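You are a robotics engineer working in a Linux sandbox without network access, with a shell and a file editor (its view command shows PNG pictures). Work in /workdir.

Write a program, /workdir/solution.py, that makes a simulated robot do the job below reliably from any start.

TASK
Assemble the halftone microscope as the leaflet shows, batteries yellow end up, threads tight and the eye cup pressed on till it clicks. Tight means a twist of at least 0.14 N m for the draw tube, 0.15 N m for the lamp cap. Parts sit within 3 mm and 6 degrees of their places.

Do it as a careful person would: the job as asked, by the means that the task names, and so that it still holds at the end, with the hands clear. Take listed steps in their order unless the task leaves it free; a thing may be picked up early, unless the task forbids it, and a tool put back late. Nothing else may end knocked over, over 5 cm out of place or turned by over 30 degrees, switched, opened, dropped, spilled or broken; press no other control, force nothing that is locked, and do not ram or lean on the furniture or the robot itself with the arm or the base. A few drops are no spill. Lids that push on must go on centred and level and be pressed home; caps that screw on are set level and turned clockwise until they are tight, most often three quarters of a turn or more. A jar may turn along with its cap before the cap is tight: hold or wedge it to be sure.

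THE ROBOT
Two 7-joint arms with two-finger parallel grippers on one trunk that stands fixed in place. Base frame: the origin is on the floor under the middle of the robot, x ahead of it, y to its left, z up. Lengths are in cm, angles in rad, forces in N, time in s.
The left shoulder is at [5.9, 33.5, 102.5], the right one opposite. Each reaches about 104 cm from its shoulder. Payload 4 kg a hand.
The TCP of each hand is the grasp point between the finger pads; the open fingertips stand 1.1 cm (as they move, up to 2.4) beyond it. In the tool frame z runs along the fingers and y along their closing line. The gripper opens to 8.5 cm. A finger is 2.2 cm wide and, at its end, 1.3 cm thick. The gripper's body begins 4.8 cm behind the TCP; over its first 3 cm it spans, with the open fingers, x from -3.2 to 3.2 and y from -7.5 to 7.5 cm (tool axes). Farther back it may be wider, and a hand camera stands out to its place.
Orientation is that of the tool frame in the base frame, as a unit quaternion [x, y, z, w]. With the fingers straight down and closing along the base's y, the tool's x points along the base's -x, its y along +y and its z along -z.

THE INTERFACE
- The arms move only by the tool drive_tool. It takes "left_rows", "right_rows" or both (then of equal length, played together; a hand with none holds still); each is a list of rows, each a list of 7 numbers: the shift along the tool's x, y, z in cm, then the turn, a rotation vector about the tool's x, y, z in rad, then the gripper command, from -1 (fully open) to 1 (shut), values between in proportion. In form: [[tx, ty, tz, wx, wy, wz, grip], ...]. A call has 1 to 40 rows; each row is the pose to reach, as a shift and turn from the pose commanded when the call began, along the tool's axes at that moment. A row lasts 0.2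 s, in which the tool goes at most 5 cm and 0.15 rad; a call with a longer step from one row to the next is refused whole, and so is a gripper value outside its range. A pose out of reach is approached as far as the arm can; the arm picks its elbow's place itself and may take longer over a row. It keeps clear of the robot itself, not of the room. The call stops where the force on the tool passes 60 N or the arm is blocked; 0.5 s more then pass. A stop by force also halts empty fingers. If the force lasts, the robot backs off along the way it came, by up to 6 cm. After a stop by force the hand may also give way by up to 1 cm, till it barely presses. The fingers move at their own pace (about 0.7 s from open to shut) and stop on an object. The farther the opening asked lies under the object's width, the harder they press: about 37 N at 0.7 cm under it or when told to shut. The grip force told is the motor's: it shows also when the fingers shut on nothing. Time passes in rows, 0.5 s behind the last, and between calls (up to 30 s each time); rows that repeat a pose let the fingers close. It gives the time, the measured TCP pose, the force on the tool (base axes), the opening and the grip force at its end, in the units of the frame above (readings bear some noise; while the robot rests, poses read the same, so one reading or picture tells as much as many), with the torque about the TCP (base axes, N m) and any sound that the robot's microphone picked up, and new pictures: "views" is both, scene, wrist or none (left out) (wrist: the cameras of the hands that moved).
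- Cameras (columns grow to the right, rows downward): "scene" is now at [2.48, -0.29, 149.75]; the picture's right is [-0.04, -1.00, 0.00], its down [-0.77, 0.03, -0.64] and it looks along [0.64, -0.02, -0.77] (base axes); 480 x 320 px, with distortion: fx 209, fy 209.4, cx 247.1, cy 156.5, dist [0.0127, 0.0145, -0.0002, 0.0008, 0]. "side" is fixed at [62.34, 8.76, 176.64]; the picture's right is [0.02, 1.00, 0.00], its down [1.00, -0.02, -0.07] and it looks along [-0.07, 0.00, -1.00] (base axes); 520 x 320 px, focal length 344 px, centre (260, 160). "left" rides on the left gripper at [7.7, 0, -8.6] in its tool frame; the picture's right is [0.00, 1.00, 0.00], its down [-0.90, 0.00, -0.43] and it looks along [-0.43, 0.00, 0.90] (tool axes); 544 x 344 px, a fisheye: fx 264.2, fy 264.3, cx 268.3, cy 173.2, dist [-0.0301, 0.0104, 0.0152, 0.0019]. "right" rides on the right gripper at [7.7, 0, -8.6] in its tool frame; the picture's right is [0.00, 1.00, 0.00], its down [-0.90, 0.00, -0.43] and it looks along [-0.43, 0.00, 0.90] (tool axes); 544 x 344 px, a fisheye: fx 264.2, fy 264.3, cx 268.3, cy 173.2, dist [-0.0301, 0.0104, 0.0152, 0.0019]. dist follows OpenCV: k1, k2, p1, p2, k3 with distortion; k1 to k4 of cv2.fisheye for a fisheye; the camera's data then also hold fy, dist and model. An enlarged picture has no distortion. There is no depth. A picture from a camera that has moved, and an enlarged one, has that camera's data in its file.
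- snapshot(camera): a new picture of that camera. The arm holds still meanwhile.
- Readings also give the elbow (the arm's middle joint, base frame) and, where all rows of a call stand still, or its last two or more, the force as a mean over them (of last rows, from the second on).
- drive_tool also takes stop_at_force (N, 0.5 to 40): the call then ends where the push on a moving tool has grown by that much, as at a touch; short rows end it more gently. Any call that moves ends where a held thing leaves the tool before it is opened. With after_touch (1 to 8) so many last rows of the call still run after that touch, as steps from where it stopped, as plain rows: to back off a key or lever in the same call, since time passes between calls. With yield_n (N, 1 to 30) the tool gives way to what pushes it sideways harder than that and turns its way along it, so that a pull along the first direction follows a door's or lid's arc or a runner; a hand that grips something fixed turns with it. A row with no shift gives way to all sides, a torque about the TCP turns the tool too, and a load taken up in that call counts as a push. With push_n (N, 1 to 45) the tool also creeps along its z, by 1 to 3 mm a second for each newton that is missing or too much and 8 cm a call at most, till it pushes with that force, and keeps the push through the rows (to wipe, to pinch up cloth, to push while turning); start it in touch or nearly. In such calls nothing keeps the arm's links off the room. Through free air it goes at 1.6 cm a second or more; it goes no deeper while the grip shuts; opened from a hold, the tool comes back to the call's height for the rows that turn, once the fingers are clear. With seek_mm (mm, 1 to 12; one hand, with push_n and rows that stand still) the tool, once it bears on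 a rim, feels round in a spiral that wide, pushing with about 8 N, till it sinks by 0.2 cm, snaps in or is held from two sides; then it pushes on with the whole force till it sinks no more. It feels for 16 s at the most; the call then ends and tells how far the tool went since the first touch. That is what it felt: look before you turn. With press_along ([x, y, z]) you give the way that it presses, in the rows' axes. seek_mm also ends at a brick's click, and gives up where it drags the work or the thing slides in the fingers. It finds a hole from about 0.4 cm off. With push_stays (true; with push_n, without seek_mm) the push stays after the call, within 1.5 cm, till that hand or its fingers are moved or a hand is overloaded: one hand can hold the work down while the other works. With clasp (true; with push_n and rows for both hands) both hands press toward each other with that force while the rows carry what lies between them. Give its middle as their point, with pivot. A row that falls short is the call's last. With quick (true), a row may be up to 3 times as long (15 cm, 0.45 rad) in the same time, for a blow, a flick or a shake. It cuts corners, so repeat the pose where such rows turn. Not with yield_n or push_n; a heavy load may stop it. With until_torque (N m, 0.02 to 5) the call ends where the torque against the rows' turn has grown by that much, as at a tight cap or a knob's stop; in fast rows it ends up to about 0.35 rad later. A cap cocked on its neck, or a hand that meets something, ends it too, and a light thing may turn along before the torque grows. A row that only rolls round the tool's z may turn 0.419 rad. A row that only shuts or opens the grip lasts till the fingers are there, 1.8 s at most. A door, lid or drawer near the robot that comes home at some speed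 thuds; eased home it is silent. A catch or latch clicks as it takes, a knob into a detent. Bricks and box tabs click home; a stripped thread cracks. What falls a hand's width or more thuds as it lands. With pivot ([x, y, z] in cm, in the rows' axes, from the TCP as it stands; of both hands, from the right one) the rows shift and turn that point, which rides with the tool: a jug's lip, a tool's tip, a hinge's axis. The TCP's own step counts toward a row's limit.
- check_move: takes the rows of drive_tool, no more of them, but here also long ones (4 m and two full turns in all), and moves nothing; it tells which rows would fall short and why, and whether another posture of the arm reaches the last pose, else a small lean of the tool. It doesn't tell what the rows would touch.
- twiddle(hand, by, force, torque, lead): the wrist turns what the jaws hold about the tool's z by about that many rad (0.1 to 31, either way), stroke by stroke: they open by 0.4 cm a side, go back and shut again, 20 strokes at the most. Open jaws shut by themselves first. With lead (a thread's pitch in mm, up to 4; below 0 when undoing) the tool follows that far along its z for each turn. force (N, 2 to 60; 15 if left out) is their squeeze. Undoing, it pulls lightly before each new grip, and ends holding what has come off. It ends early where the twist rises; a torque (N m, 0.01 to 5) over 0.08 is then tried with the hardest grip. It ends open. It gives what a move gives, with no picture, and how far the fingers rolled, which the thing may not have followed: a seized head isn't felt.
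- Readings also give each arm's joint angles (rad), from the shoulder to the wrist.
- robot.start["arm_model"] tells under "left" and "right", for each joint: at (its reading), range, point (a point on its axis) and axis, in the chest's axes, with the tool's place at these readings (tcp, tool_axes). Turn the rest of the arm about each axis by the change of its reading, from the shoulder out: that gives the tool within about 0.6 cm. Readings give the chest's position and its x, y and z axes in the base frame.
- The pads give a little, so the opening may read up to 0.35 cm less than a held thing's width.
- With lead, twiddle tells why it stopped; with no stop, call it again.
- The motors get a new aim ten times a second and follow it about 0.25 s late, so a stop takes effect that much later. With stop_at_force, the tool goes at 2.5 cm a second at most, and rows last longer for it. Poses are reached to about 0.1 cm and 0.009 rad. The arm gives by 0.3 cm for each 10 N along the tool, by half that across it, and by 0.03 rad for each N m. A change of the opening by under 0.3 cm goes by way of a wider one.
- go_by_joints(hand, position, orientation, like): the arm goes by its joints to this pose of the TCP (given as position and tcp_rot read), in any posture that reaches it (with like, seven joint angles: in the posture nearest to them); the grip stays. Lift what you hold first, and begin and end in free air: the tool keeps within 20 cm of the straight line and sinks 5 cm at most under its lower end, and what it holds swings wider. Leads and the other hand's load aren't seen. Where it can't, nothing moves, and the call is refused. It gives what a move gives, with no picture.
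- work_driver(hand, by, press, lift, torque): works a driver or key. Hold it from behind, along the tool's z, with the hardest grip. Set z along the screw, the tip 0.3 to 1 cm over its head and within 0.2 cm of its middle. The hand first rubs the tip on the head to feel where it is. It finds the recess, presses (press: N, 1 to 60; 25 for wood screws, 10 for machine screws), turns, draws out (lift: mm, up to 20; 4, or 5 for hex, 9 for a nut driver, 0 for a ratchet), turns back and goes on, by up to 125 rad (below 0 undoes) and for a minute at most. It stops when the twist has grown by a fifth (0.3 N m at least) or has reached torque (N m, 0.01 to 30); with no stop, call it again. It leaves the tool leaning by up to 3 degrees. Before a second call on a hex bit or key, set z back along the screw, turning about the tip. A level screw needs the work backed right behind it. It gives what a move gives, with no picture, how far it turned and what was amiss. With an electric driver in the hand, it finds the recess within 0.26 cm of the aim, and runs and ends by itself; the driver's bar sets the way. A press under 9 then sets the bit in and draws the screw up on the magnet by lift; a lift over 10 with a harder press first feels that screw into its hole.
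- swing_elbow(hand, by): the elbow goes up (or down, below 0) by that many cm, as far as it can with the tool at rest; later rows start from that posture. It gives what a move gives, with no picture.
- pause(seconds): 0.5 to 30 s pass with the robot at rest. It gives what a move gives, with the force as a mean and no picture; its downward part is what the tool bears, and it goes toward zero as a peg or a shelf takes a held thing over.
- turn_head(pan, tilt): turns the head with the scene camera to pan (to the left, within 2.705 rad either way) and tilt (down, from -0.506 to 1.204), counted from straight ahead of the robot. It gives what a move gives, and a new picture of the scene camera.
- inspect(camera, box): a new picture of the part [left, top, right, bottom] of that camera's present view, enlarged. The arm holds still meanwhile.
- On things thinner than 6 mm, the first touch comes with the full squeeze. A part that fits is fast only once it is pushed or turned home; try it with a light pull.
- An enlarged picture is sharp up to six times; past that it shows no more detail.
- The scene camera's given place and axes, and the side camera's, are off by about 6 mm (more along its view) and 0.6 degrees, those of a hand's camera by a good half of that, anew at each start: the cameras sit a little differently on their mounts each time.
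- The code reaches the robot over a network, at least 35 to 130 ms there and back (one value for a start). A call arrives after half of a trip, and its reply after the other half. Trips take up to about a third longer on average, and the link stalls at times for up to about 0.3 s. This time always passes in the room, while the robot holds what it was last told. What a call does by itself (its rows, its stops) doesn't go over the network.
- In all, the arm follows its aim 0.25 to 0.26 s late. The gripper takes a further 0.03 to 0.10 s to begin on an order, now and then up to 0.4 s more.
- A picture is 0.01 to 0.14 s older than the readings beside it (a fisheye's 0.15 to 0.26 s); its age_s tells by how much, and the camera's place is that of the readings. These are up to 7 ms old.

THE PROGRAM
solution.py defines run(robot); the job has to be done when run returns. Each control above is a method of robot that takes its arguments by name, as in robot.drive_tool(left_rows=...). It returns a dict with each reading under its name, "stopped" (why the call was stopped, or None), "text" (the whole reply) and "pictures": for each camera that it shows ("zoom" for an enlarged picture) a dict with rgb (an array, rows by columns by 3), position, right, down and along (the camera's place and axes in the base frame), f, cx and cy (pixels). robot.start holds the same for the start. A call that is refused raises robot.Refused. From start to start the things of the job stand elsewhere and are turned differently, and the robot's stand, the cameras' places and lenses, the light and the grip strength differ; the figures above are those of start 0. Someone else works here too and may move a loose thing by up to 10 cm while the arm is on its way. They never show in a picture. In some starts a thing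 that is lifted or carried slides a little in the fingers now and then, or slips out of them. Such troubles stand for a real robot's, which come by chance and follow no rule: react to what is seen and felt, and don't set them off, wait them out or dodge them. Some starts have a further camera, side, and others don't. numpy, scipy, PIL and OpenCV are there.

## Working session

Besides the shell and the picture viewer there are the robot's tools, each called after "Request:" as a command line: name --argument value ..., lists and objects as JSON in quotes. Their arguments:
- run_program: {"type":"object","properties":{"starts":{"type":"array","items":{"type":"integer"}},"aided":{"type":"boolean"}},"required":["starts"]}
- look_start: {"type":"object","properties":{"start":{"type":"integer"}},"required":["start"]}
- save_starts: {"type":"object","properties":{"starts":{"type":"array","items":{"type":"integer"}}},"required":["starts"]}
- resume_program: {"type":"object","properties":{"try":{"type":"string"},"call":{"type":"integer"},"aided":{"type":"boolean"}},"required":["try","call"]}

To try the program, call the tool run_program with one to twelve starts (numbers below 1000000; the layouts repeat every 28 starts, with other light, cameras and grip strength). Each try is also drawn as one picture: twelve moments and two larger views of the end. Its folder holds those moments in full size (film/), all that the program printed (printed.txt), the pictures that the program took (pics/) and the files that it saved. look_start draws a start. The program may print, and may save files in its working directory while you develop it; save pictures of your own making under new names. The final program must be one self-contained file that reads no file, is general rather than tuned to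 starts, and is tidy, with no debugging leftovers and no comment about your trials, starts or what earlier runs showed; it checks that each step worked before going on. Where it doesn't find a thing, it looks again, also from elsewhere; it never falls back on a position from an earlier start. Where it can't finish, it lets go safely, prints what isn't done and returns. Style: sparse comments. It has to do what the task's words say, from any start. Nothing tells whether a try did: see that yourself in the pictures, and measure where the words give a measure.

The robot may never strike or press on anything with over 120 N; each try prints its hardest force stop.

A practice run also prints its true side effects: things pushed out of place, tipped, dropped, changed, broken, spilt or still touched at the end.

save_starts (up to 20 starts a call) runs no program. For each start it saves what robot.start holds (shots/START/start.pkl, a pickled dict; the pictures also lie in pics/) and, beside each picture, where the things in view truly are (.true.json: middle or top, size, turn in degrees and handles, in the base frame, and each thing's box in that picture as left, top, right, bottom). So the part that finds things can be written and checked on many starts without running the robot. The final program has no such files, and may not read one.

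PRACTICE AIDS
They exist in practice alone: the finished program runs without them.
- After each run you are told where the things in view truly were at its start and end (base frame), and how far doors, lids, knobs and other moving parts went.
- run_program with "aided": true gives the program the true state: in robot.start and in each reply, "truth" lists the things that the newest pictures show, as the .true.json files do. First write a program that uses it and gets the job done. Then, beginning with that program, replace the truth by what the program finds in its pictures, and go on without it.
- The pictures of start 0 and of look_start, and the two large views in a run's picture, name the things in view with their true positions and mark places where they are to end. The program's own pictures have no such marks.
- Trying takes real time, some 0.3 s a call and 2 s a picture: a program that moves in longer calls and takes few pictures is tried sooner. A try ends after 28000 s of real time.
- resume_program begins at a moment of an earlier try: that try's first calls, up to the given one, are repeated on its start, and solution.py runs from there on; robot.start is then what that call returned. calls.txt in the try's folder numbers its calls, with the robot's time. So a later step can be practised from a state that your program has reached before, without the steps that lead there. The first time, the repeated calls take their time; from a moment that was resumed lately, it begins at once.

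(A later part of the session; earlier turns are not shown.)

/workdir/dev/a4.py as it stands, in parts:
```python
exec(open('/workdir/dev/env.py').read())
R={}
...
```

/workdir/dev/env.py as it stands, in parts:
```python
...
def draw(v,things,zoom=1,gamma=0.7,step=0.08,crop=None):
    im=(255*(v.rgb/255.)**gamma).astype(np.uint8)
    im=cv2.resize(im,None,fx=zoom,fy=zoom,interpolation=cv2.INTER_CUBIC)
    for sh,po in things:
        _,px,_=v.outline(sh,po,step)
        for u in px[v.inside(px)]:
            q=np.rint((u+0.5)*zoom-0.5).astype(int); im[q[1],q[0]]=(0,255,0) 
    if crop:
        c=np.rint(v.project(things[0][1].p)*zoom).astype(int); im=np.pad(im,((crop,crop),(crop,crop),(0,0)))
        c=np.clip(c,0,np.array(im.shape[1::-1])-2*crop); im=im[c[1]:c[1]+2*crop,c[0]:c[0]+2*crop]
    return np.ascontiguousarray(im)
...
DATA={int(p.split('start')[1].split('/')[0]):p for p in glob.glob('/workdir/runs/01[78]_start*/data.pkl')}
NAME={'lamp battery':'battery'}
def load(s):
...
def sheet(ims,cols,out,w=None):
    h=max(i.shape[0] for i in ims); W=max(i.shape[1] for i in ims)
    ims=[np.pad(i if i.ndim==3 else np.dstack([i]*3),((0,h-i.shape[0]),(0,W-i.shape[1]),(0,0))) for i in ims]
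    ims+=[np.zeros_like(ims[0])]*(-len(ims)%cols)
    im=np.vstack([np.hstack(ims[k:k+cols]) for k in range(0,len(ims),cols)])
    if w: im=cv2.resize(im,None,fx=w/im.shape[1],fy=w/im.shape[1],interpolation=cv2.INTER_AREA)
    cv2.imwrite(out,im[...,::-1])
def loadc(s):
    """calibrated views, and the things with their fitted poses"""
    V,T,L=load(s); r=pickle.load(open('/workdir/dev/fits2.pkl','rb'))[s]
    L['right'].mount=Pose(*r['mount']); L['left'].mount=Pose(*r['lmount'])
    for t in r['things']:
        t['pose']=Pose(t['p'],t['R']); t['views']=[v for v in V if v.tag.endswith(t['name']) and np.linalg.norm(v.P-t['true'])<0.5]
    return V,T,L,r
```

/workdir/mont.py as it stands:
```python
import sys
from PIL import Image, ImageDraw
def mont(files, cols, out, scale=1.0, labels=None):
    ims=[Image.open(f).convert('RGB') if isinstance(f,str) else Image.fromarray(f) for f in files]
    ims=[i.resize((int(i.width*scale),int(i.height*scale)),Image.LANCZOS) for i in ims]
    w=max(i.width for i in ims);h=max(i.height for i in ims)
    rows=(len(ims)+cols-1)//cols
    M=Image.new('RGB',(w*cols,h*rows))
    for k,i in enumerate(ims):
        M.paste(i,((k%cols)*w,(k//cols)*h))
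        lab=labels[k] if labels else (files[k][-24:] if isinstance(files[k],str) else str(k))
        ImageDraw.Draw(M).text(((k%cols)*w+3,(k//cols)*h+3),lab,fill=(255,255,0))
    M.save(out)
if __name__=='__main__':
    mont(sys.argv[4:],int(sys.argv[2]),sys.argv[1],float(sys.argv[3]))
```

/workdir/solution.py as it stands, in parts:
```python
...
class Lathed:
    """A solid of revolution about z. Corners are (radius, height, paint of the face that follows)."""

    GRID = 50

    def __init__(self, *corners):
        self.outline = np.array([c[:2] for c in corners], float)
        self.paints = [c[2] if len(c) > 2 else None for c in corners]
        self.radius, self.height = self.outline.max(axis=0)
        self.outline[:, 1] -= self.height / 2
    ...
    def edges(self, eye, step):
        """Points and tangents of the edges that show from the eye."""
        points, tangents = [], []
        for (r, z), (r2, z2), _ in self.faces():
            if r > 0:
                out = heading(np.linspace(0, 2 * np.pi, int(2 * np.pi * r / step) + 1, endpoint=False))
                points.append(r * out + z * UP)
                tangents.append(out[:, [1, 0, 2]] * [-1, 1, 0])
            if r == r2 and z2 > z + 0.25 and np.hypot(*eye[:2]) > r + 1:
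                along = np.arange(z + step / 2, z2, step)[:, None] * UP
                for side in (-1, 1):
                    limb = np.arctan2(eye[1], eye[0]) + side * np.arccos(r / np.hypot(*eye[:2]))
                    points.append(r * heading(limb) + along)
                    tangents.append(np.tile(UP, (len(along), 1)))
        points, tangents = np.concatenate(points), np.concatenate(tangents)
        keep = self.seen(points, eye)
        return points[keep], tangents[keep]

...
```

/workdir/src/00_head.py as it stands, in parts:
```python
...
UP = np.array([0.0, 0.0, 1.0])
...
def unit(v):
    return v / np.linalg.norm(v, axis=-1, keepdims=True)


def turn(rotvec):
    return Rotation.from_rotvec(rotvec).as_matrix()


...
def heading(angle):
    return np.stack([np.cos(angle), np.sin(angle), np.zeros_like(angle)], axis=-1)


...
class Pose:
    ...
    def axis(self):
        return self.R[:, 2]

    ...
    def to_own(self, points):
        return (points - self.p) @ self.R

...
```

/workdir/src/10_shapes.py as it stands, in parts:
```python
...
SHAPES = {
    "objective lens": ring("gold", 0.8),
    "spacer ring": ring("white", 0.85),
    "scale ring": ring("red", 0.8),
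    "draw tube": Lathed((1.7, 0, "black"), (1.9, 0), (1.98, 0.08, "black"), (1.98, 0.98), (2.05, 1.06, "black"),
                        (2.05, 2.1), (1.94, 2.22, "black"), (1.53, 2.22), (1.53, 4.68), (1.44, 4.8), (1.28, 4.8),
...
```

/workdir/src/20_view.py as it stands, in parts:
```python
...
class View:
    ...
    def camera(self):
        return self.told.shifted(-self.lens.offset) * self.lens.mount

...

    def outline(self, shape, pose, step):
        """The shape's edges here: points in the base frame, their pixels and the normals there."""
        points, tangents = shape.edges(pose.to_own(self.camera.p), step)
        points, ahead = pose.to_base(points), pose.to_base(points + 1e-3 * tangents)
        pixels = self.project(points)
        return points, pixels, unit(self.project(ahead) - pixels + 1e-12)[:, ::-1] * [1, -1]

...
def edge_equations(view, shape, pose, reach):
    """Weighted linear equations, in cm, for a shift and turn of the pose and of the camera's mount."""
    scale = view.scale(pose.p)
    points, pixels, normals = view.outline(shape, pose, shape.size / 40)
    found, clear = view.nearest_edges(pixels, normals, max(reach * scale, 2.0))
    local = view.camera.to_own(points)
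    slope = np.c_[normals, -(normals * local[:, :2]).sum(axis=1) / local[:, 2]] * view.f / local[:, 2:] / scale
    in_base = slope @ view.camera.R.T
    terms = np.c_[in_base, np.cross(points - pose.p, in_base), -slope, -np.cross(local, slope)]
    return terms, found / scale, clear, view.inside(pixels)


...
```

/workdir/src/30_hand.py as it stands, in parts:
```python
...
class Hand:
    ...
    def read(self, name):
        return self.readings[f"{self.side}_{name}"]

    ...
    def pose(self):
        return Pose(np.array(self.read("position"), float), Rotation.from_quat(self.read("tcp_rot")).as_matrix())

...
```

```bash
cd /workdir && cat > dev/a5.py <<'E'
exec(open('/workdir/dev/env.py').read())
for s in sorted(DATA):
    V,T,L=load(s)
    bd=[t for t in T if 'board' in t['name']][0]; B=Pose(np.r_[bd['centre'][:2],74.9],turn(UP*np.radians(bd['yaw'])))
    st=[t for t in T if 'stand' in t['name']][0]
    print(s,'board',bd['centre'][:2],bd['yaw'],'stand',st['centre'][:2],st['yaw'],[(t['name'][:10],t['centre'].round().tolist(),t['yaw']) for t in T if 'leaf' in t['name']])
    print('    ',' '.join('%s(%.0f,%.0f,z%.1f,t%d)'%(t['name'].replace('lamp ','')[:5],*t['centre'],t['tilt']) for t in T if NAME.get(t['name'],t['name']) in SHAPES))
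for t in T: print(t)
E
python3 dev/a5.py
```

```text
0 board [63.2 15.1] -89.0 stand [ 67.7 -23.3] -13.0 [('leaflet', [92.0, 11.0, 87.0], -91.0)]
     objec(52,13,z75.2,t35) space(53,30,z75.2,t32) scale(61,6,z75.6,t0) eyepi(64,11,z76.9,t0) batte(77,30,z76.5,t0) batte(66,33,z76.5,t0) draw (76,7,z76.9,t16) eye c(55,-9,z75.0,t0) cap(63,-4,z75.0,t0)
1 board [62.2 18.3] -92.0 stand [ 58.  -15.2] 92.0 [('leaflet', [98.0, 20.0, 87.0], -83.0)]
     objec(73,10,z75.2,t38) space(53,14,z75.6,t0) scale(78,23,z74.7,t0) eyepi(80,17,z76.0,t0) batte(63,20,z77.4,t0) batte(70,-9,z76.5,t0) draw (55,6,z77.3,t0) eye c(66,37,z75.0,t0) cap(77,6,z75.0,t0)
2 board [57.4 15. ] -93.0 stand [ 57.7 -14.3] 79.0 [('leaflet', [92.0, 10.0, 87.0], -83.0)]
     objec(68,-9,z74.7,t0) space(61,-4,z74.7,t0) scale(48,30,z75.6,t0) eyepi(55,21,z76.9,t0) batte(74,25,z76.5,t0) batte(52,2,z77.4,t0) draw (70,8,z76.8,t16) eye c(68,-19,z75.0,t0) cap(59,-26,z75.0,t0)
3 board [69. 14.] -90.0 stand [ 69.2 -24.3] -81.0 [('leaflet', [99.0, 12.0, 87.0], -100.0)]
     objec(71,13,z75.6,t0) space(68,-13,z74.7,t0) scale(59,-3,z74.7,t0) eyepi(82,12,z76.0,t0) batte(64,28,z77.4,t0) batte(69,24,z77.4,t0) draw (58,34,z76.4,t0) eye c(65,-2,z75.5,t18) cap(72,39,z75.0,t0)
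5 board [64. -1.] -90.0 stand [ 62.1 -42.2] 158.0 [('leaflet', [100.0, -3.0, 87.0], -105.0)]
     objec(57,23,z74.7,t0) space(66,-28,z74.7,t0) scale(77,-24,z74.7,t0) eyepi(78,-4,z76.0,t0) batte(53,15,z76.5,t0) batte(62,-14,z77.4,t0) draw (77,9,z76.4,t0) eye c(69,15,z75.6,t24) cap(56,-25,z75.0,t0)
7 board [57.2 13.2] -87.0 stand [ 64.8 -13.1] 69.0 [('leaflet', [94.0, 13.0, 87.0], -85.0)]
     objec(69,36,z74.7,t0) space(74,0,z74.7,t0) scale(55,31,z74.7,t0) eyepi(56,14,z76.9,t0) batte(51,-1,z77.4,t0) batte(52,20,z77.4,t0) draw (75,26,z76.4,t0) eye c(69,18,z75.5,t17) cap(48,-16,z75.0,t0)
8 board [58.3  6.5] -82.0 stand [ 62.2 -30.4] -174.0 [('leaflet', [82.0, 11.0, 87.0], -91.0)]
     objec(52,-6,z75.6,t0) space(50,-26,z74.7,t0) scale(67,-12,z74.7,t0) eyepi(59,-13,z75.4,t90) batte(48,-18,z76.5,t0) batte(63,-6,z77.4,t0) draw (55,20,z77.3,t0) eye c(61,-19,z75.0,t0) cap(48,19,z75.9,t0)
9 board [64.  4.] -90.0 stand [ 64.4 -39. ] 40.0 [('leaflet', [95.0, 7.0, 87.0], -82.0)]
     objec(79,12,z74.7,t0) space(64,-26,z74.7,t0) scale(53,-9,z75.2,t38) eyepi(55,22,z76.0,t0) batte(60,10,z77.4,t0) batte(74,-14,z76.5,t0) draw (56,-25,z76.4,t0) eye c(57,2,z75.9,t0) cap(54,17,z75.9,t0)
11 board [58.7 16.1] -87.0 stand [58.6 -8.6] 177.0 [('leaflet', [93.0, 18.0, 87.0], -97.0)]
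     objec(56,23,z75.6,t0) space(58,-22,z74.7,t0) scale(48,36,z74.7,t0) eyepi(74,25,z76.0,t0) batte(73,6,z76.5,t0) batte(69,-11,z76.5,t0) draw (47,4,z76.8,t16) eye c(75,18,z75.0,t0) cap(54,7,z75.9,t0)
13 board [62.8  8.3] -91.0 stand [ 60.8 -28.1] 104.0 [('leaflet', [101.0, 7.0, 87.0], -88.0)]
     objec(58,3,z75.6,t0) space(63,-16,z74.7,t0) scale(63,-6,z75.6,t0) eyepi(52,28,z75.4,t90) batte(65,24,z76.5,t0) batte(63,4,z77.4,t0) draw (73,-24,z76.4,t0) eye c(78,0,z75.0,t0) cap(76,22,z75.0,t0)
14 board [59.  9.] -90.0 stand [ 66.9 -28.8] 13.0 [('leaflet', [91.0, 6.0, 87.0], -87.0)]
     objec(75,-5,z74.7,t0) space(55,-23,z74.7,t0) scale(57,20,z75.6,t0) eyepi(74,10,z75.4,t90) batte(66,-7,z76.5,t0) batte(60,28,z76.5,t0) draw (65,-14,z76.4,t0) eye c(51,31,z75.0,t0) cap(49,-24,z75.0,t0)
15 board [69.  9.] -90.0 stand [ 74.1 -26.5] -121.0 [('leaflet', [99.0, -2.0, 87.0], -91.0)]
     objec(59,22,z75.6,t0) space(62,-14,z74.7,t0) scale(78,-8,z74.7,t0) eyepi(66,20,z76.9,t0) batte(75,26,z76.5,t0) batte(63,5,z77.4,t0) draw (82,12,z76.4,t0) eye c(60,-3,z75.9,t0) cap(60,10,z75.9,t0)
16 board [59. -1.] -90.0 stand [ 63.1 -34.7] -93.0 [('leaflet', [89.0, 1.0, 87.0], -94.0)]
     objec(56,16,z74.7,t0) space(54,-40,z74.7,t0) scale(48,-24,z74.7,t0) eyepi(61,-15,z76.9,t0) batte(56,-18,z76.5,t0) batte(59,-7,z77.4,t0) draw (69,15,z76.8,t16) eye c(70,-18,z75.4,t16) cap(51,-14,z75.9,t0)
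18 board [64.  4.] -90.0 stand [ 63.7 -25.6] 4.0 [('leaflet', [93.0, 2.0, 87.0], -95.0)]
     objec(58,11,z75.6,t0) space(76,-20,z74.7,t0) scale(77,3,z74.7,t0) eyepi(52,4,z76.0,t0) batte(52,-2,z76.5,t0) batte(67,22,z74.7,t90) draw (74,27,z76.4,t0) eye c(63,-13,z75.0,t0) cap(78,-4,z75.0,t0)
19 board [69.  15.6] -93.0 stand [ 66.6 -27.6] 152.0 [('leaflet', [102.0, 13.0, 87.0], -94.0)]
     objec(62,27,z75.6,t0) space(68,12,z75.6,t0) scale(75,-11,z74.7,t0) eyepi(57,9,z76.0,t0) batte(60,0,z76.5,t0) batte(66,2,z77.4,t0) draw (70,20,z77.3,t0) eye c(62,-14,z75.0,t0) cap(85,30,z75.0,t0)
32 board [59. -1.] -90.0 stand [ 60.2 -41.6] 50.0 [('leaflet', [95.0, -4.0, 87.0], -81.0)]
     objec(49,-18,z74.7,t0) space(58,-23,z74.7,t0) scale(55,7,z75.6,t0) eyepi(63,-18,z76.0,t0) batte(72,-6,z76.5,t0) batte(71,-25,z76.5,t0) draw (77,-31,z76.4,t0) eye c(48,4,z75.6,t23) cap(47,-13,z75.5,t22)
{'name': 'microscope stand', 'centre': array([ 60.2, -41.6,  79.8]), 'size': [13.6, 8.0, 11.6], 'yaw': 50.0, 'tilt': 0, 'foot_top_z': [74.0, 85.6]}
{'name': 'objective lens', 'centre': array([ 48.8, -18.4,  74.7]), 'size': [2.4, 2.4, 1.4], 'yaw': -34.0, 'tilt': 0, 'foot_top_z': [74.0, 75.4]}
{'name': 'spacer ring', 'centre': array([ 57.6, -23. ,  74.7]), 'size': [2.4, 2.4, 1.4], 'yaw': -80.0, 'tilt': 0, 'foot_top_z': [74.0, 75.4]}
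{'name': 'scale ring', 'centre': array([54.6,  6.8, 75.6]), 'size': [2.4, 2.4, 1.4], 'yaw': 89.0, 'tilt': 0, 'foot_top_z': [74.9, 76.3]}
{'name': 'eyepiece', 'centre': array([ 62.7, -18.2,  76. ]), 'size': [2.9, 2.9, 4.0], 'yaw': -37.0, 'tilt': 0, 'foot_top_z': [74.0, 78.0]}
{'name': 'battery', 'centre': array([71.5, -6.4, 76.5]), 'size': [1.4, 1.4, 5.0], 'yaw': 51.0, 'tilt': 0, 'foot_top_z': [74.0, 79.0]}
{'name': 'battery', 'centre': array([ 71. , -24.6,  76.5]), 'size': [1.4, 1.4, 5.0], 'yaw': -57.0, 'tilt': 0, 'foot_top_z': [74.0, 79.0]}
{'name': 'draw tube', 'centre': array([ 76.8, -30.9,  76.4]), 'size': [4.1, 4.1, 4.8], 'yaw': -42.0, 'tilt': 0, 'foot_top_z': [74.0, 78.8]}
{'name': 'eye cup', 'centre': array([47.6,  4.1, 75.6]), 'size': [3.9, 3.9, 2.0], 'yaw': 162.0, 'tilt': 23, 'foot_top_z': [73.7, 77.5]}
{'name': 'lamp cap', 'centre': array([ 47.1, -13.3,  75.5]), 'size': [3.0, 3.0, 2.1], 'yaw': 162.0, 'tilt': 22, 'foot_top_z': [73.8, 77.2]}
{'name': 'microscope parts board', 'centre': array([59. , -1. , 75.5]), 'size': [30.0, 21.0, 3.1], 'yaw': -90.0, 'tilt': 0, 'foot_top_z': [74.0, 77.1]}
{'name': 'leaflet', 'centre': array([95.4, -3.8, 87.3]), 'size': [42.0, 19.3, 26.5], 'yaw': -81.0, 'tilt': 0, 'foot_top_z': [74.0, 100.5]}
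{'name': 'plate cleaner cap', 'centre': array([107. , -35. ,  97.1]), 'size': [3.2, 3.2, 1.9], 'yaw': -75.0, 'tilt': 0, 'foot_top_z': [96.1, 98.0]}
{'name': 'plate cleaner flip lid', 'centre': array([109.9, -34.3,  99.4]), 'handles': [[110.9, -34.0, 100.8]], 'moves': 'turns', 'axis': [-0.26, 0.97, 0.0], 'pivot': [108.7, -34.6, 98.1], 'now': 125.0, 'shut_open': [0.0, 140.0]}
{'name': 'plate cleaner bottle', 'centre': array([107. , -35. ,  85.8]), 'size': [8.3, 8.2, 23.7], 'yaw': -75.0, 'tilt': 0, 'foot_top_z': [74.0, 97.7]}
{'name': 'large printing plate', 'centre': array([ 95.6, -62.5,  74. ]), 'size': [29.4, 49.5, 0.1], 'yaw': -90.0, 'tilt': 0, 'foot_top_z': [74.0, 74.1]}
```

```bash
cd /workdir && cat > dev/a6.py <<'E'
exec(open('/workdir/dev/env.py').read())
V,T,L=load(int(sys.argv[1]))
g=lambda v:(255*(v.rgb/255.)**0.7).astype(np.uint8)
sheet([g(v) for v in V if v.tag=='survey'],4,'v/a.png',1600)
sheet([g(v) for v in V if 'stand' in v.tag],3,'v/b.png',1300)
E
python3 dev/a6.py 2
```

```text
(no output)
```

View /workdir/v/a.png

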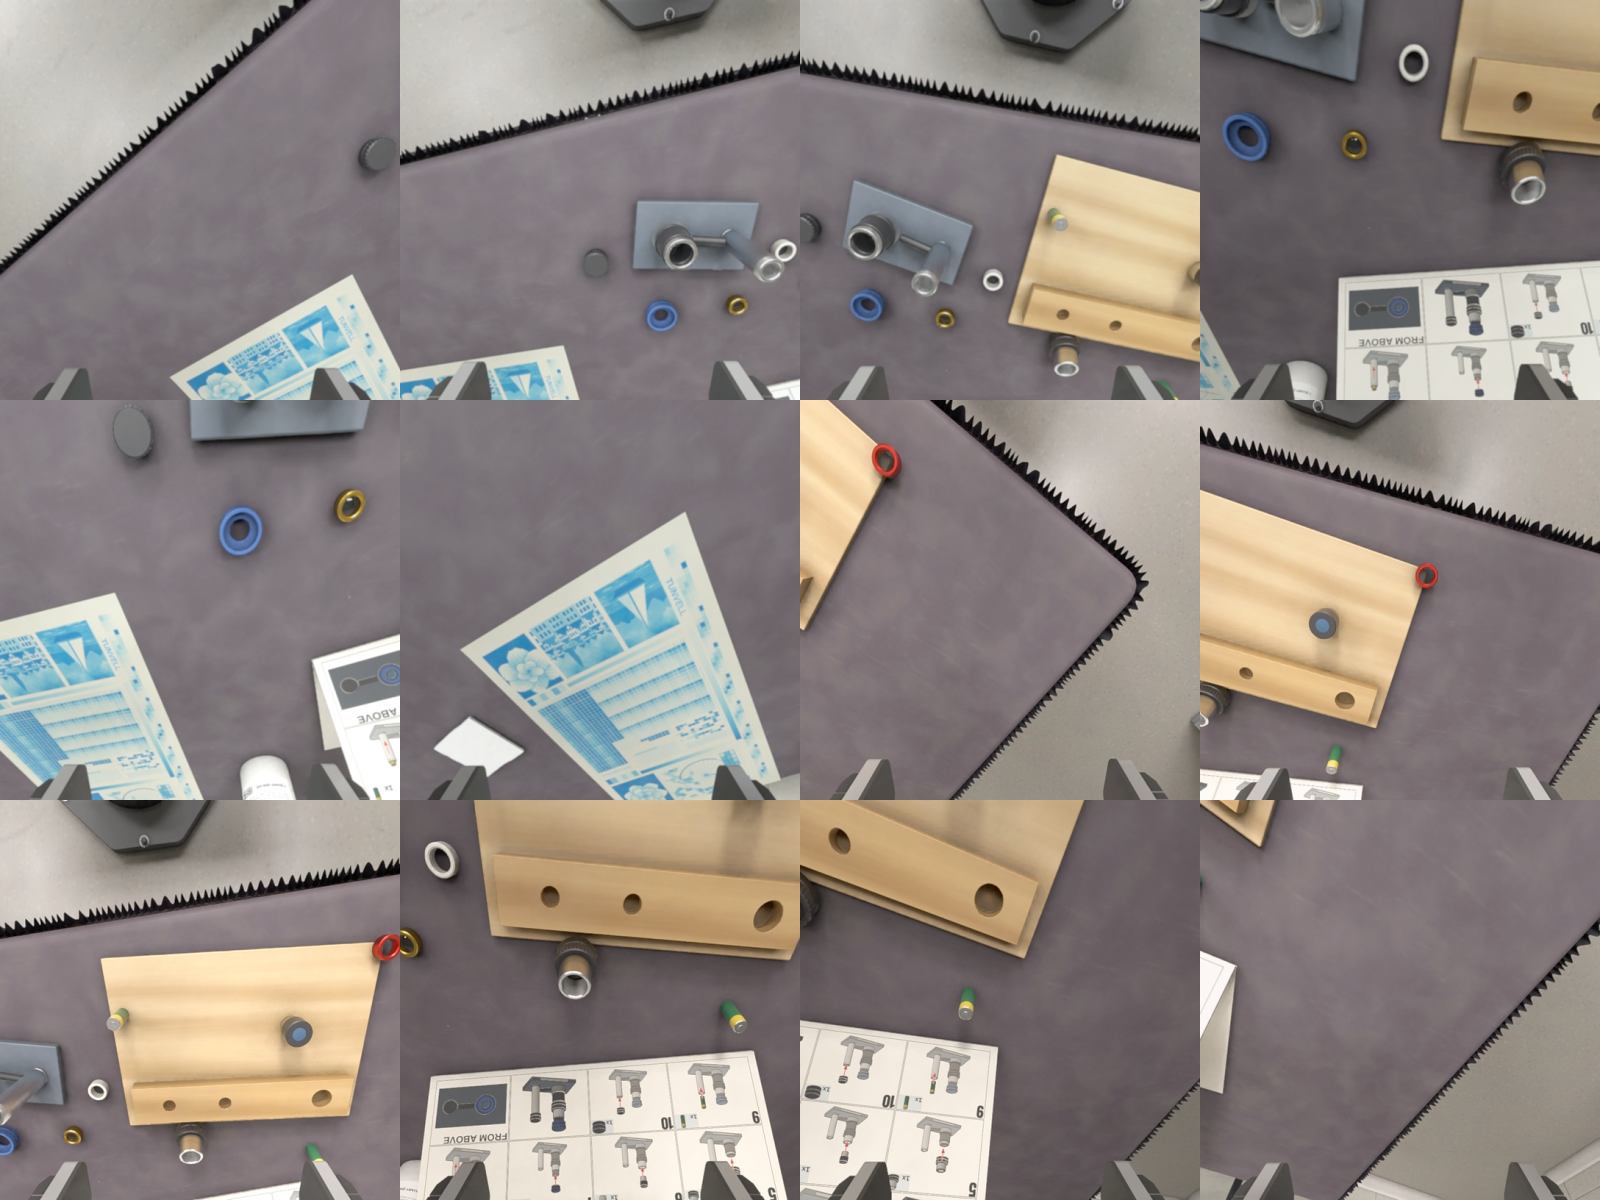

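View /workdir/v/b.png

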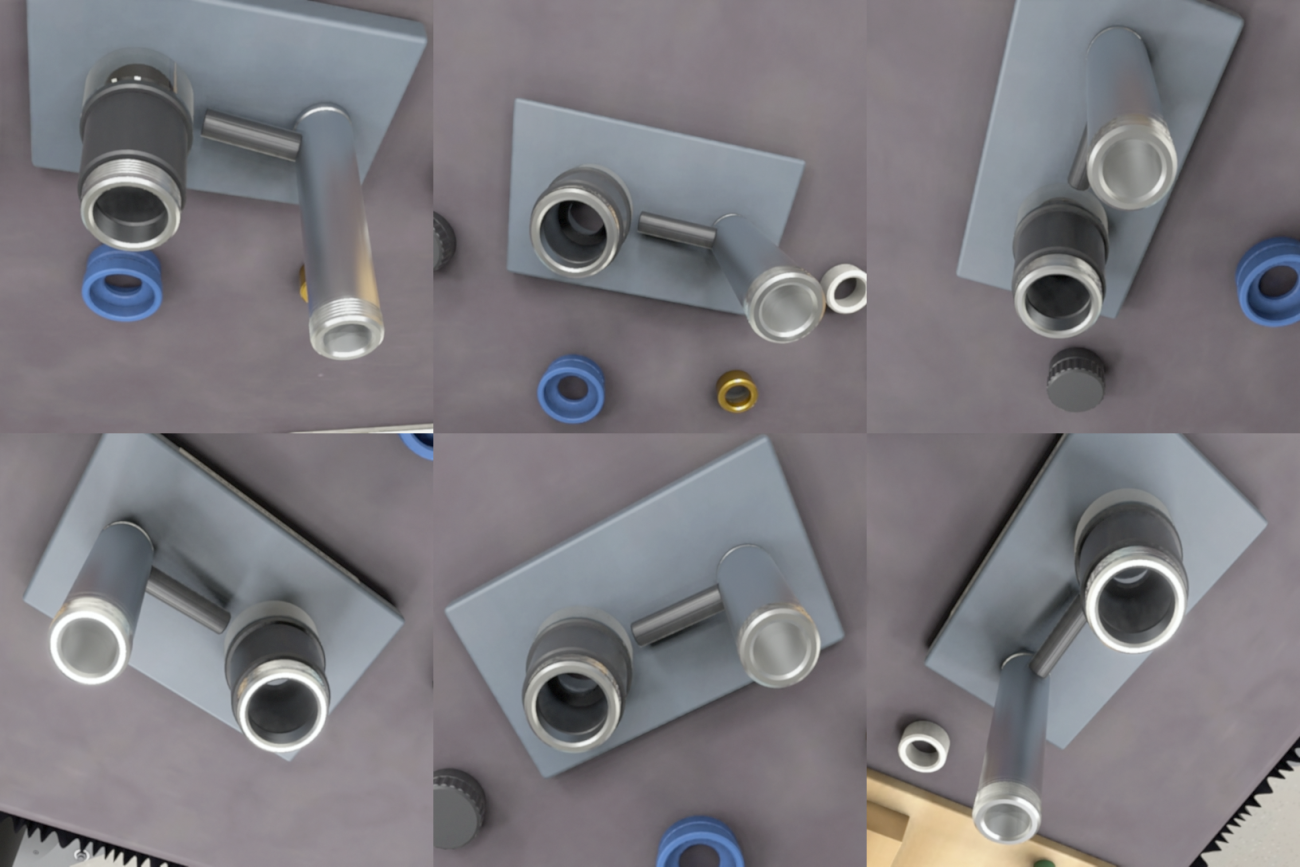

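```bash
cd /workdir && cp -r src src_old && cat > src/10_shapes.py <<'E'
# ---------------------------------------------------------------- shapes

class Solid:
    """A shape in its own frame, with the origin at its middle."""

    def edges(self, eye):
        """Points and tangents of the edges that show from the eye."""
        points, tangents = self.all_edges(eye)
        keep = ~self.hides(points, eye)
        return points[keep], tangents[keep]

    def patches(self, eye):
        """Points of the painted faces that show from the eye, by paint."""
        points, normals, paints = self.skin
        keep = (normals * unit(eye - points)).sum(axis=1) > 0.35
        keep[keep] = ~self.hides(points[keep], eye)
        return {paint: points[keep & (paints == paint)] for paint in np.unique(paints[keep]) if paint}


def joined(groups):
    return [np.concatenate(column) for column in zip(*groups)]


def circle(radius, step):
    return heading(np.linspace(0, 2 * np.pi, int(2 * np.pi * radius / step) + 1, endpoint=False))


class Lathed(Solid):
    """A solid of revolution about z. Corners are (radius, height, paint of the face that follows)."""

    GRID = 50

    def __init__(self, *corners):
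        self.outline = np.array([c[:2] for c in corners], float)
        self.radius, self.height = self.outline.max(axis=0)
        self.outline[:, 1] -= self.height / 2
        self.size = float(np.hypot(2 * self.radius, self.height))
        self.step = self.radius / 12
        cells = self.cells(*self.outline.T)
        section = cv2.fillPoly(np.zeros(cells.max(axis=0)[::-1] + 3, np.uint8), [cells], 1)
        self.section = cv2.erode(section, np.ones((3, 3), np.uint8)) > 0
        rims, skin, self.walls = [], [], []
        for corner, a, b in zip(corners, self.outline, np.roll(self.outline, -1, axis=0)):
            if a[0] > 0:
                out = circle(a[0], self.step)
                rims.append((a[0] * out + a[1] * UP, np.cross(UP, out)))
            if a[0] == b[0] and b[1] > a[1] + 0.25:
                self.walls.append((a[0], np.arange(a[1] + self.step / 2, b[1], self.step)[:, None] * UP))
            count = int(np.linalg.norm(b - a) / (2 * self.step)) + 1
            for r, z in a + (np.arange(count)[:, None] + 0.5) / count * (b - a):
                out = circle(r, 2 * self.step)
                skin.append((r * out + z * UP, unit((b - a)[1] * out - (b - a)[0] * UP),
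                             np.full(len(out), (*corner, "")[2])))
        self.rims, self.skin = joined(rims), joined(skin)

    def cells(self, r, z):
        return np.rint(np.stack([r, z + self.height / 2 + 0.04], axis=-1) * self.GRID).astype(np.int32)

    def all_edges(self, eye):
        edges, away = [self.rims], np.hypot(*eye[:2])
        for (r, along), side in product(self.walls, (-1, 1)):
            if away > r + 1:
                limb = heading(np.arctan2(eye[1], eye[0]) + side * np.arccos(r / away))
                edges.append((r * limb + along, np.tile(UP, (len(along), 1))))
        return joined(edges)

    def hides(self, points, eye):
        sight = unit(eye - points)
        start = np.maximum(-(points * sight).sum(axis=1) - self.size / 2, 0)
        ray = points[:, None] + (start[:, None] + np.r_[0.04:0.6:0.06, 0.6:self.size:0.18])[..., None] * sight[:, None]
        cells = np.clip(self.cells(np.hypot(ray[..., 0], ray[..., 1]), ray[..., 2]),
                        0, np.array(self.section.shape[::-1]) - 1)
        return self.section[cells[..., 1], cells[..., 0]].any(axis=1)

    def distance(self, points):
        """To the cylinder that holds the shape."""
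        return box_distance(np.c_[np.hypot(points[:, 0], points[:, 1]), points[:, 2]], [self.radius, self.height / 2])

    def depth(self, axis):
        """How far the lowest point lies under the middle when the shape's axis points that way."""
        return float((self.outline[:, 0] * np.hypot(*axis[:2]) - self.outline[:, 1] * axis[2]).max())


def box_distance(points, half):
    beyond = np.abs(points) - half
    return np.linalg.norm(np.maximum(beyond, 0), axis=-1) + np.minimum(beyond.max(axis=-1), 0)


def box_points(low, high, step):
    """Points on a box's faces, and for each how many faces it is on."""
    lines = [np.linspace(a, b, int((b - a) / step) + 2) for a, b in zip(low, high)]
    points = np.stack(np.meshgrid(*lines), axis=-1).reshape(-1, 3)
    outer = (points == low) | (points == high)
    return points[outer.any(axis=1)], outer[outer.any(axis=1)]


class Block(Solid):
    def __init__(self, size, paint):
        self.half = np.array(size) / 2
        points, outer = box_points(-self.half, self.half, 0.3)
        on_edge = outer.sum(axis=1) == 2
        self.lines = points[on_edge], 1.0 * ~outer[on_edge]
        points, outer = box_points(-self.half, self.half, 0.7)
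        on_face = outer.sum(axis=1) == 1
        self.skin = points[on_face], (np.sign(points) * outer)[on_face], np.full(on_face.sum(), paint)

    def all_edges(self, eye):
        return self.lines

    def hides(self, points, eye):
        sight = eye - points + 1e-9
        a, b = ((side * (self.half - 0.02) - points) / sight for side in (-1, 1))
        return np.maximum(np.minimum(a, b).max(axis=1), 0) < np.maximum(a, b).min(axis=1)

    def distance(self, points):
        return box_distance(points, self.half)


class Body(Solid):
    """Upright shapes fixed together, each at its offset. The origin is under the middle, on the table."""

    def __init__(self, size, *members):
        self.size, self.members = size, [(shape, np.array(at, float)) for shape, at in members]
        self.skin = joined((shape.skin[0] + at, *shape.skin[1:]) for shape, at in self.members)

    def with_part(self, shape, at):
        return Body(self.size, *self.members, (shape, at))

    def all_edges(self, eye):
        edges = [(shape.edges(eye - at), at) for shape, at in self.members]
        return joined((points + at, tangents) for (points, tangents), at in edges)

    def hides(self, points, eye):
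        return np.any([shape.hides(points - at, eye - at) for shape, at in self.members], axis=0)

    def distance(self, points):
        return np.min([shape.distance(points - at) for shape, at in self.members], axis=0)


def ring(paint, bore):
    return Lathed((bore, 0.1), (bore + 0.1, 0, paint), (1.1, 0), (1.195, 0.1, paint), (1.195, 1.3), (1.1, 1.4, paint),
                  (bore + 0.1, 1.4), (bore, 1.3))


LENS, SPACER, SCALE = ring("gold", 0.8), ring("white", 0.85), ring("red", 0.8)
DRAW_TUBE = Lathed((1.7, 0, "black"), (1.9, 0), (1.98, 0.08, "black"), (1.98, 0.98), (2.05, 1.06, "black"), (2.05, 2.1),
                   (1.94, 2.22, "black"), (1.53, 2.22), (1.53, 4.68), (1.44, 4.8), (1.28, 4.8), (1.18, 4.69),
                   (1.18, 1.06), (1.7, 1.06))
EYEPIECE = Lathed((0, 0), (1.04, 0), (1.14, 0.11), (1.14, 2.0), (1.44, 2.0, "black"), (1.44, 3.9), (1.35, 4.0, "black"),
                  (0.7, 4.0, "glass"), (0, 4.0))
EYE_CUP = Lathed((1.47, 0.08), (1.55, 0, "blue"), (1.77, 0), (1.85, 0.08, "blue"), (1.87, 0.74), (1.77, 0.85),
                 (1.91, 1.0), (1.95, 1.2, "blue"), (1.95, 1.9), (1.87, 2.0, "blue"), (1.68, 2.0), (1.61, 1.88, "blue"),
                 (1.61, 1.15, "blue"), (1.03, 1.2), (0.95, 1.1), (0.95, 0.85, "blue"), (1.47, 0.85, "blue"))
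BATTERY = Lathed((0, 0), (0.65, 0), (0.71, 0.06, "green"), (0.71, 3.58, "yellow"), (0.71, 4.82), (0.65, 4.9),
                 (0.26, 4.92), (0.26, 5.0), (0, 5.0))
LAMP_CAP = Lathed((1.2, 0, "black"), (1.44, 0), (1.5, 0.06, "black"), (1.5, 0.95, "black"), (1.52, 1.95),
                  (1.4, 2.1, "black"), (0, 2.1), (0, 1.2, "black"), (1.2, 1.2))
BARREL = Lathed((1.232, 0), (2.0, 0), (2.0, 2.5), (1.9, 2.6), (1.8, 2.6, "black"), (1.8, 5.5), (1.71, 5.6), (1.6, 5.6),
                (1.6, 6.5), (1.5, 6.6), (1.332, 6.6), (1.232, 6.5))
LAMP_TUBE = Lathed((0.752, 0), (1.1, 0), (1.1, 9.8), (1.12, 10.5), (1.015, 10.6), (0.852, 10.6), (0.752, 10.5))

BARREL_X, LAMP_X = -2.8, 4.2
STAND = Body(18, (Block((13.6, 8, 1), "steel"), (0, 0, 0.5)), (BARREL, (BARREL_X, 0, 4.3)), (LAMP_TUBE, (LAMP_X, 0, 6.3)))
BOARD = Body(37, (Block((21, 30, 0.9), "wood"), (0, 0, 0.45)), (Block((5, 27.5, 2.2), "wood"), (6.8, 0, 2.0)))


E
python3 - <<'E'
import re
s=open('/workdir/src/20_view.py').read()
s=s.replace("def outline(self, shape, pose, step):","def outline(self, shape, pose):").replace("shape.edges(pose.to_own(self.camera.p), step)","shape.edges(pose.to_own(self.camera.p))").replace("view.outline(shape, pose, shape.size / 40)","view.outline(shape, pose)")
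open('/workdir/src/20_view.py','w').write(s)
s=open('/workdir/dev/env.py').read()
s=s.replace("v.outline(sh,po,step)","v.outline(sh,po)")
s+='''
SHAPES={'objective lens':LENS,'spacer ring':SPACER,'scale ring':SCALE,'draw tube':DRAW_TUBE,'eyepiece':EYEPIECE,'eye cup':EYE_CUP,'battery':BATTERY,'lamp cap':LAMP_CAP}
def true_board(T):
    bd=[t for t in T if 'board' in t['name']][0]; return Pose(np.r_[bd['centre'][:2],74.],turn(UP*np.radians(bd['yaw']+90)))
def true_stand(T):
    st=[t for t in T if 'stand' in t['name']][0]; return Pose(np.r_[st['centre'][:2],74.],turn(UP*np.radians(st['yaw'])))
'''
open('/workdir/dev/env.py','w').write(s)
E
cat > dev/a7.py <<'E'
exec(open('/workdir/dev/env.py').read())
ims=[]
for s in (2,3,9):
    V,T,L,r=loadc(s); B=true_board(T); S=true_stand(T)
    vs=[v for v in V if v.tag=='survey']
    for k in (2,3): ims.append(draw(vs[k],[(BOARD,B),(STAND,S)],zoom=1))
    print(B.p,T[-1])
sheet(ims,3,'v/a.png')
E
python3 dev/a7.py
```

```text
[57.4 15.  74. ] {'name': 'large printing plate', 'centre': array([ 95.6, -47.5,  74. ]), 'size': [29.4, 49.5, 0.1], 'yaw': -90.0, 'tilt': 0, 'foot_top_z': [74.0, 74.1]}
[69. 14. 74.] {'name': 'plate cleaner cap', 'centre': array([117. , -20. ,  97.1]), 'size': [3.2, 3.2, 1.9], 'yaw': -75.0, 'tilt': 0, 'foot_top_z': [96.1, 98.0]}
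[64.  4. 74.] {'name': 'large printing plate', 'centre': array([100.6, -57.5,  74. ]), 'size': [29.4, 49.5, 0.1], 'yaw': -90.0, 'tilt': 0, 'foot_top_z': [74.0, 74.1]}
```

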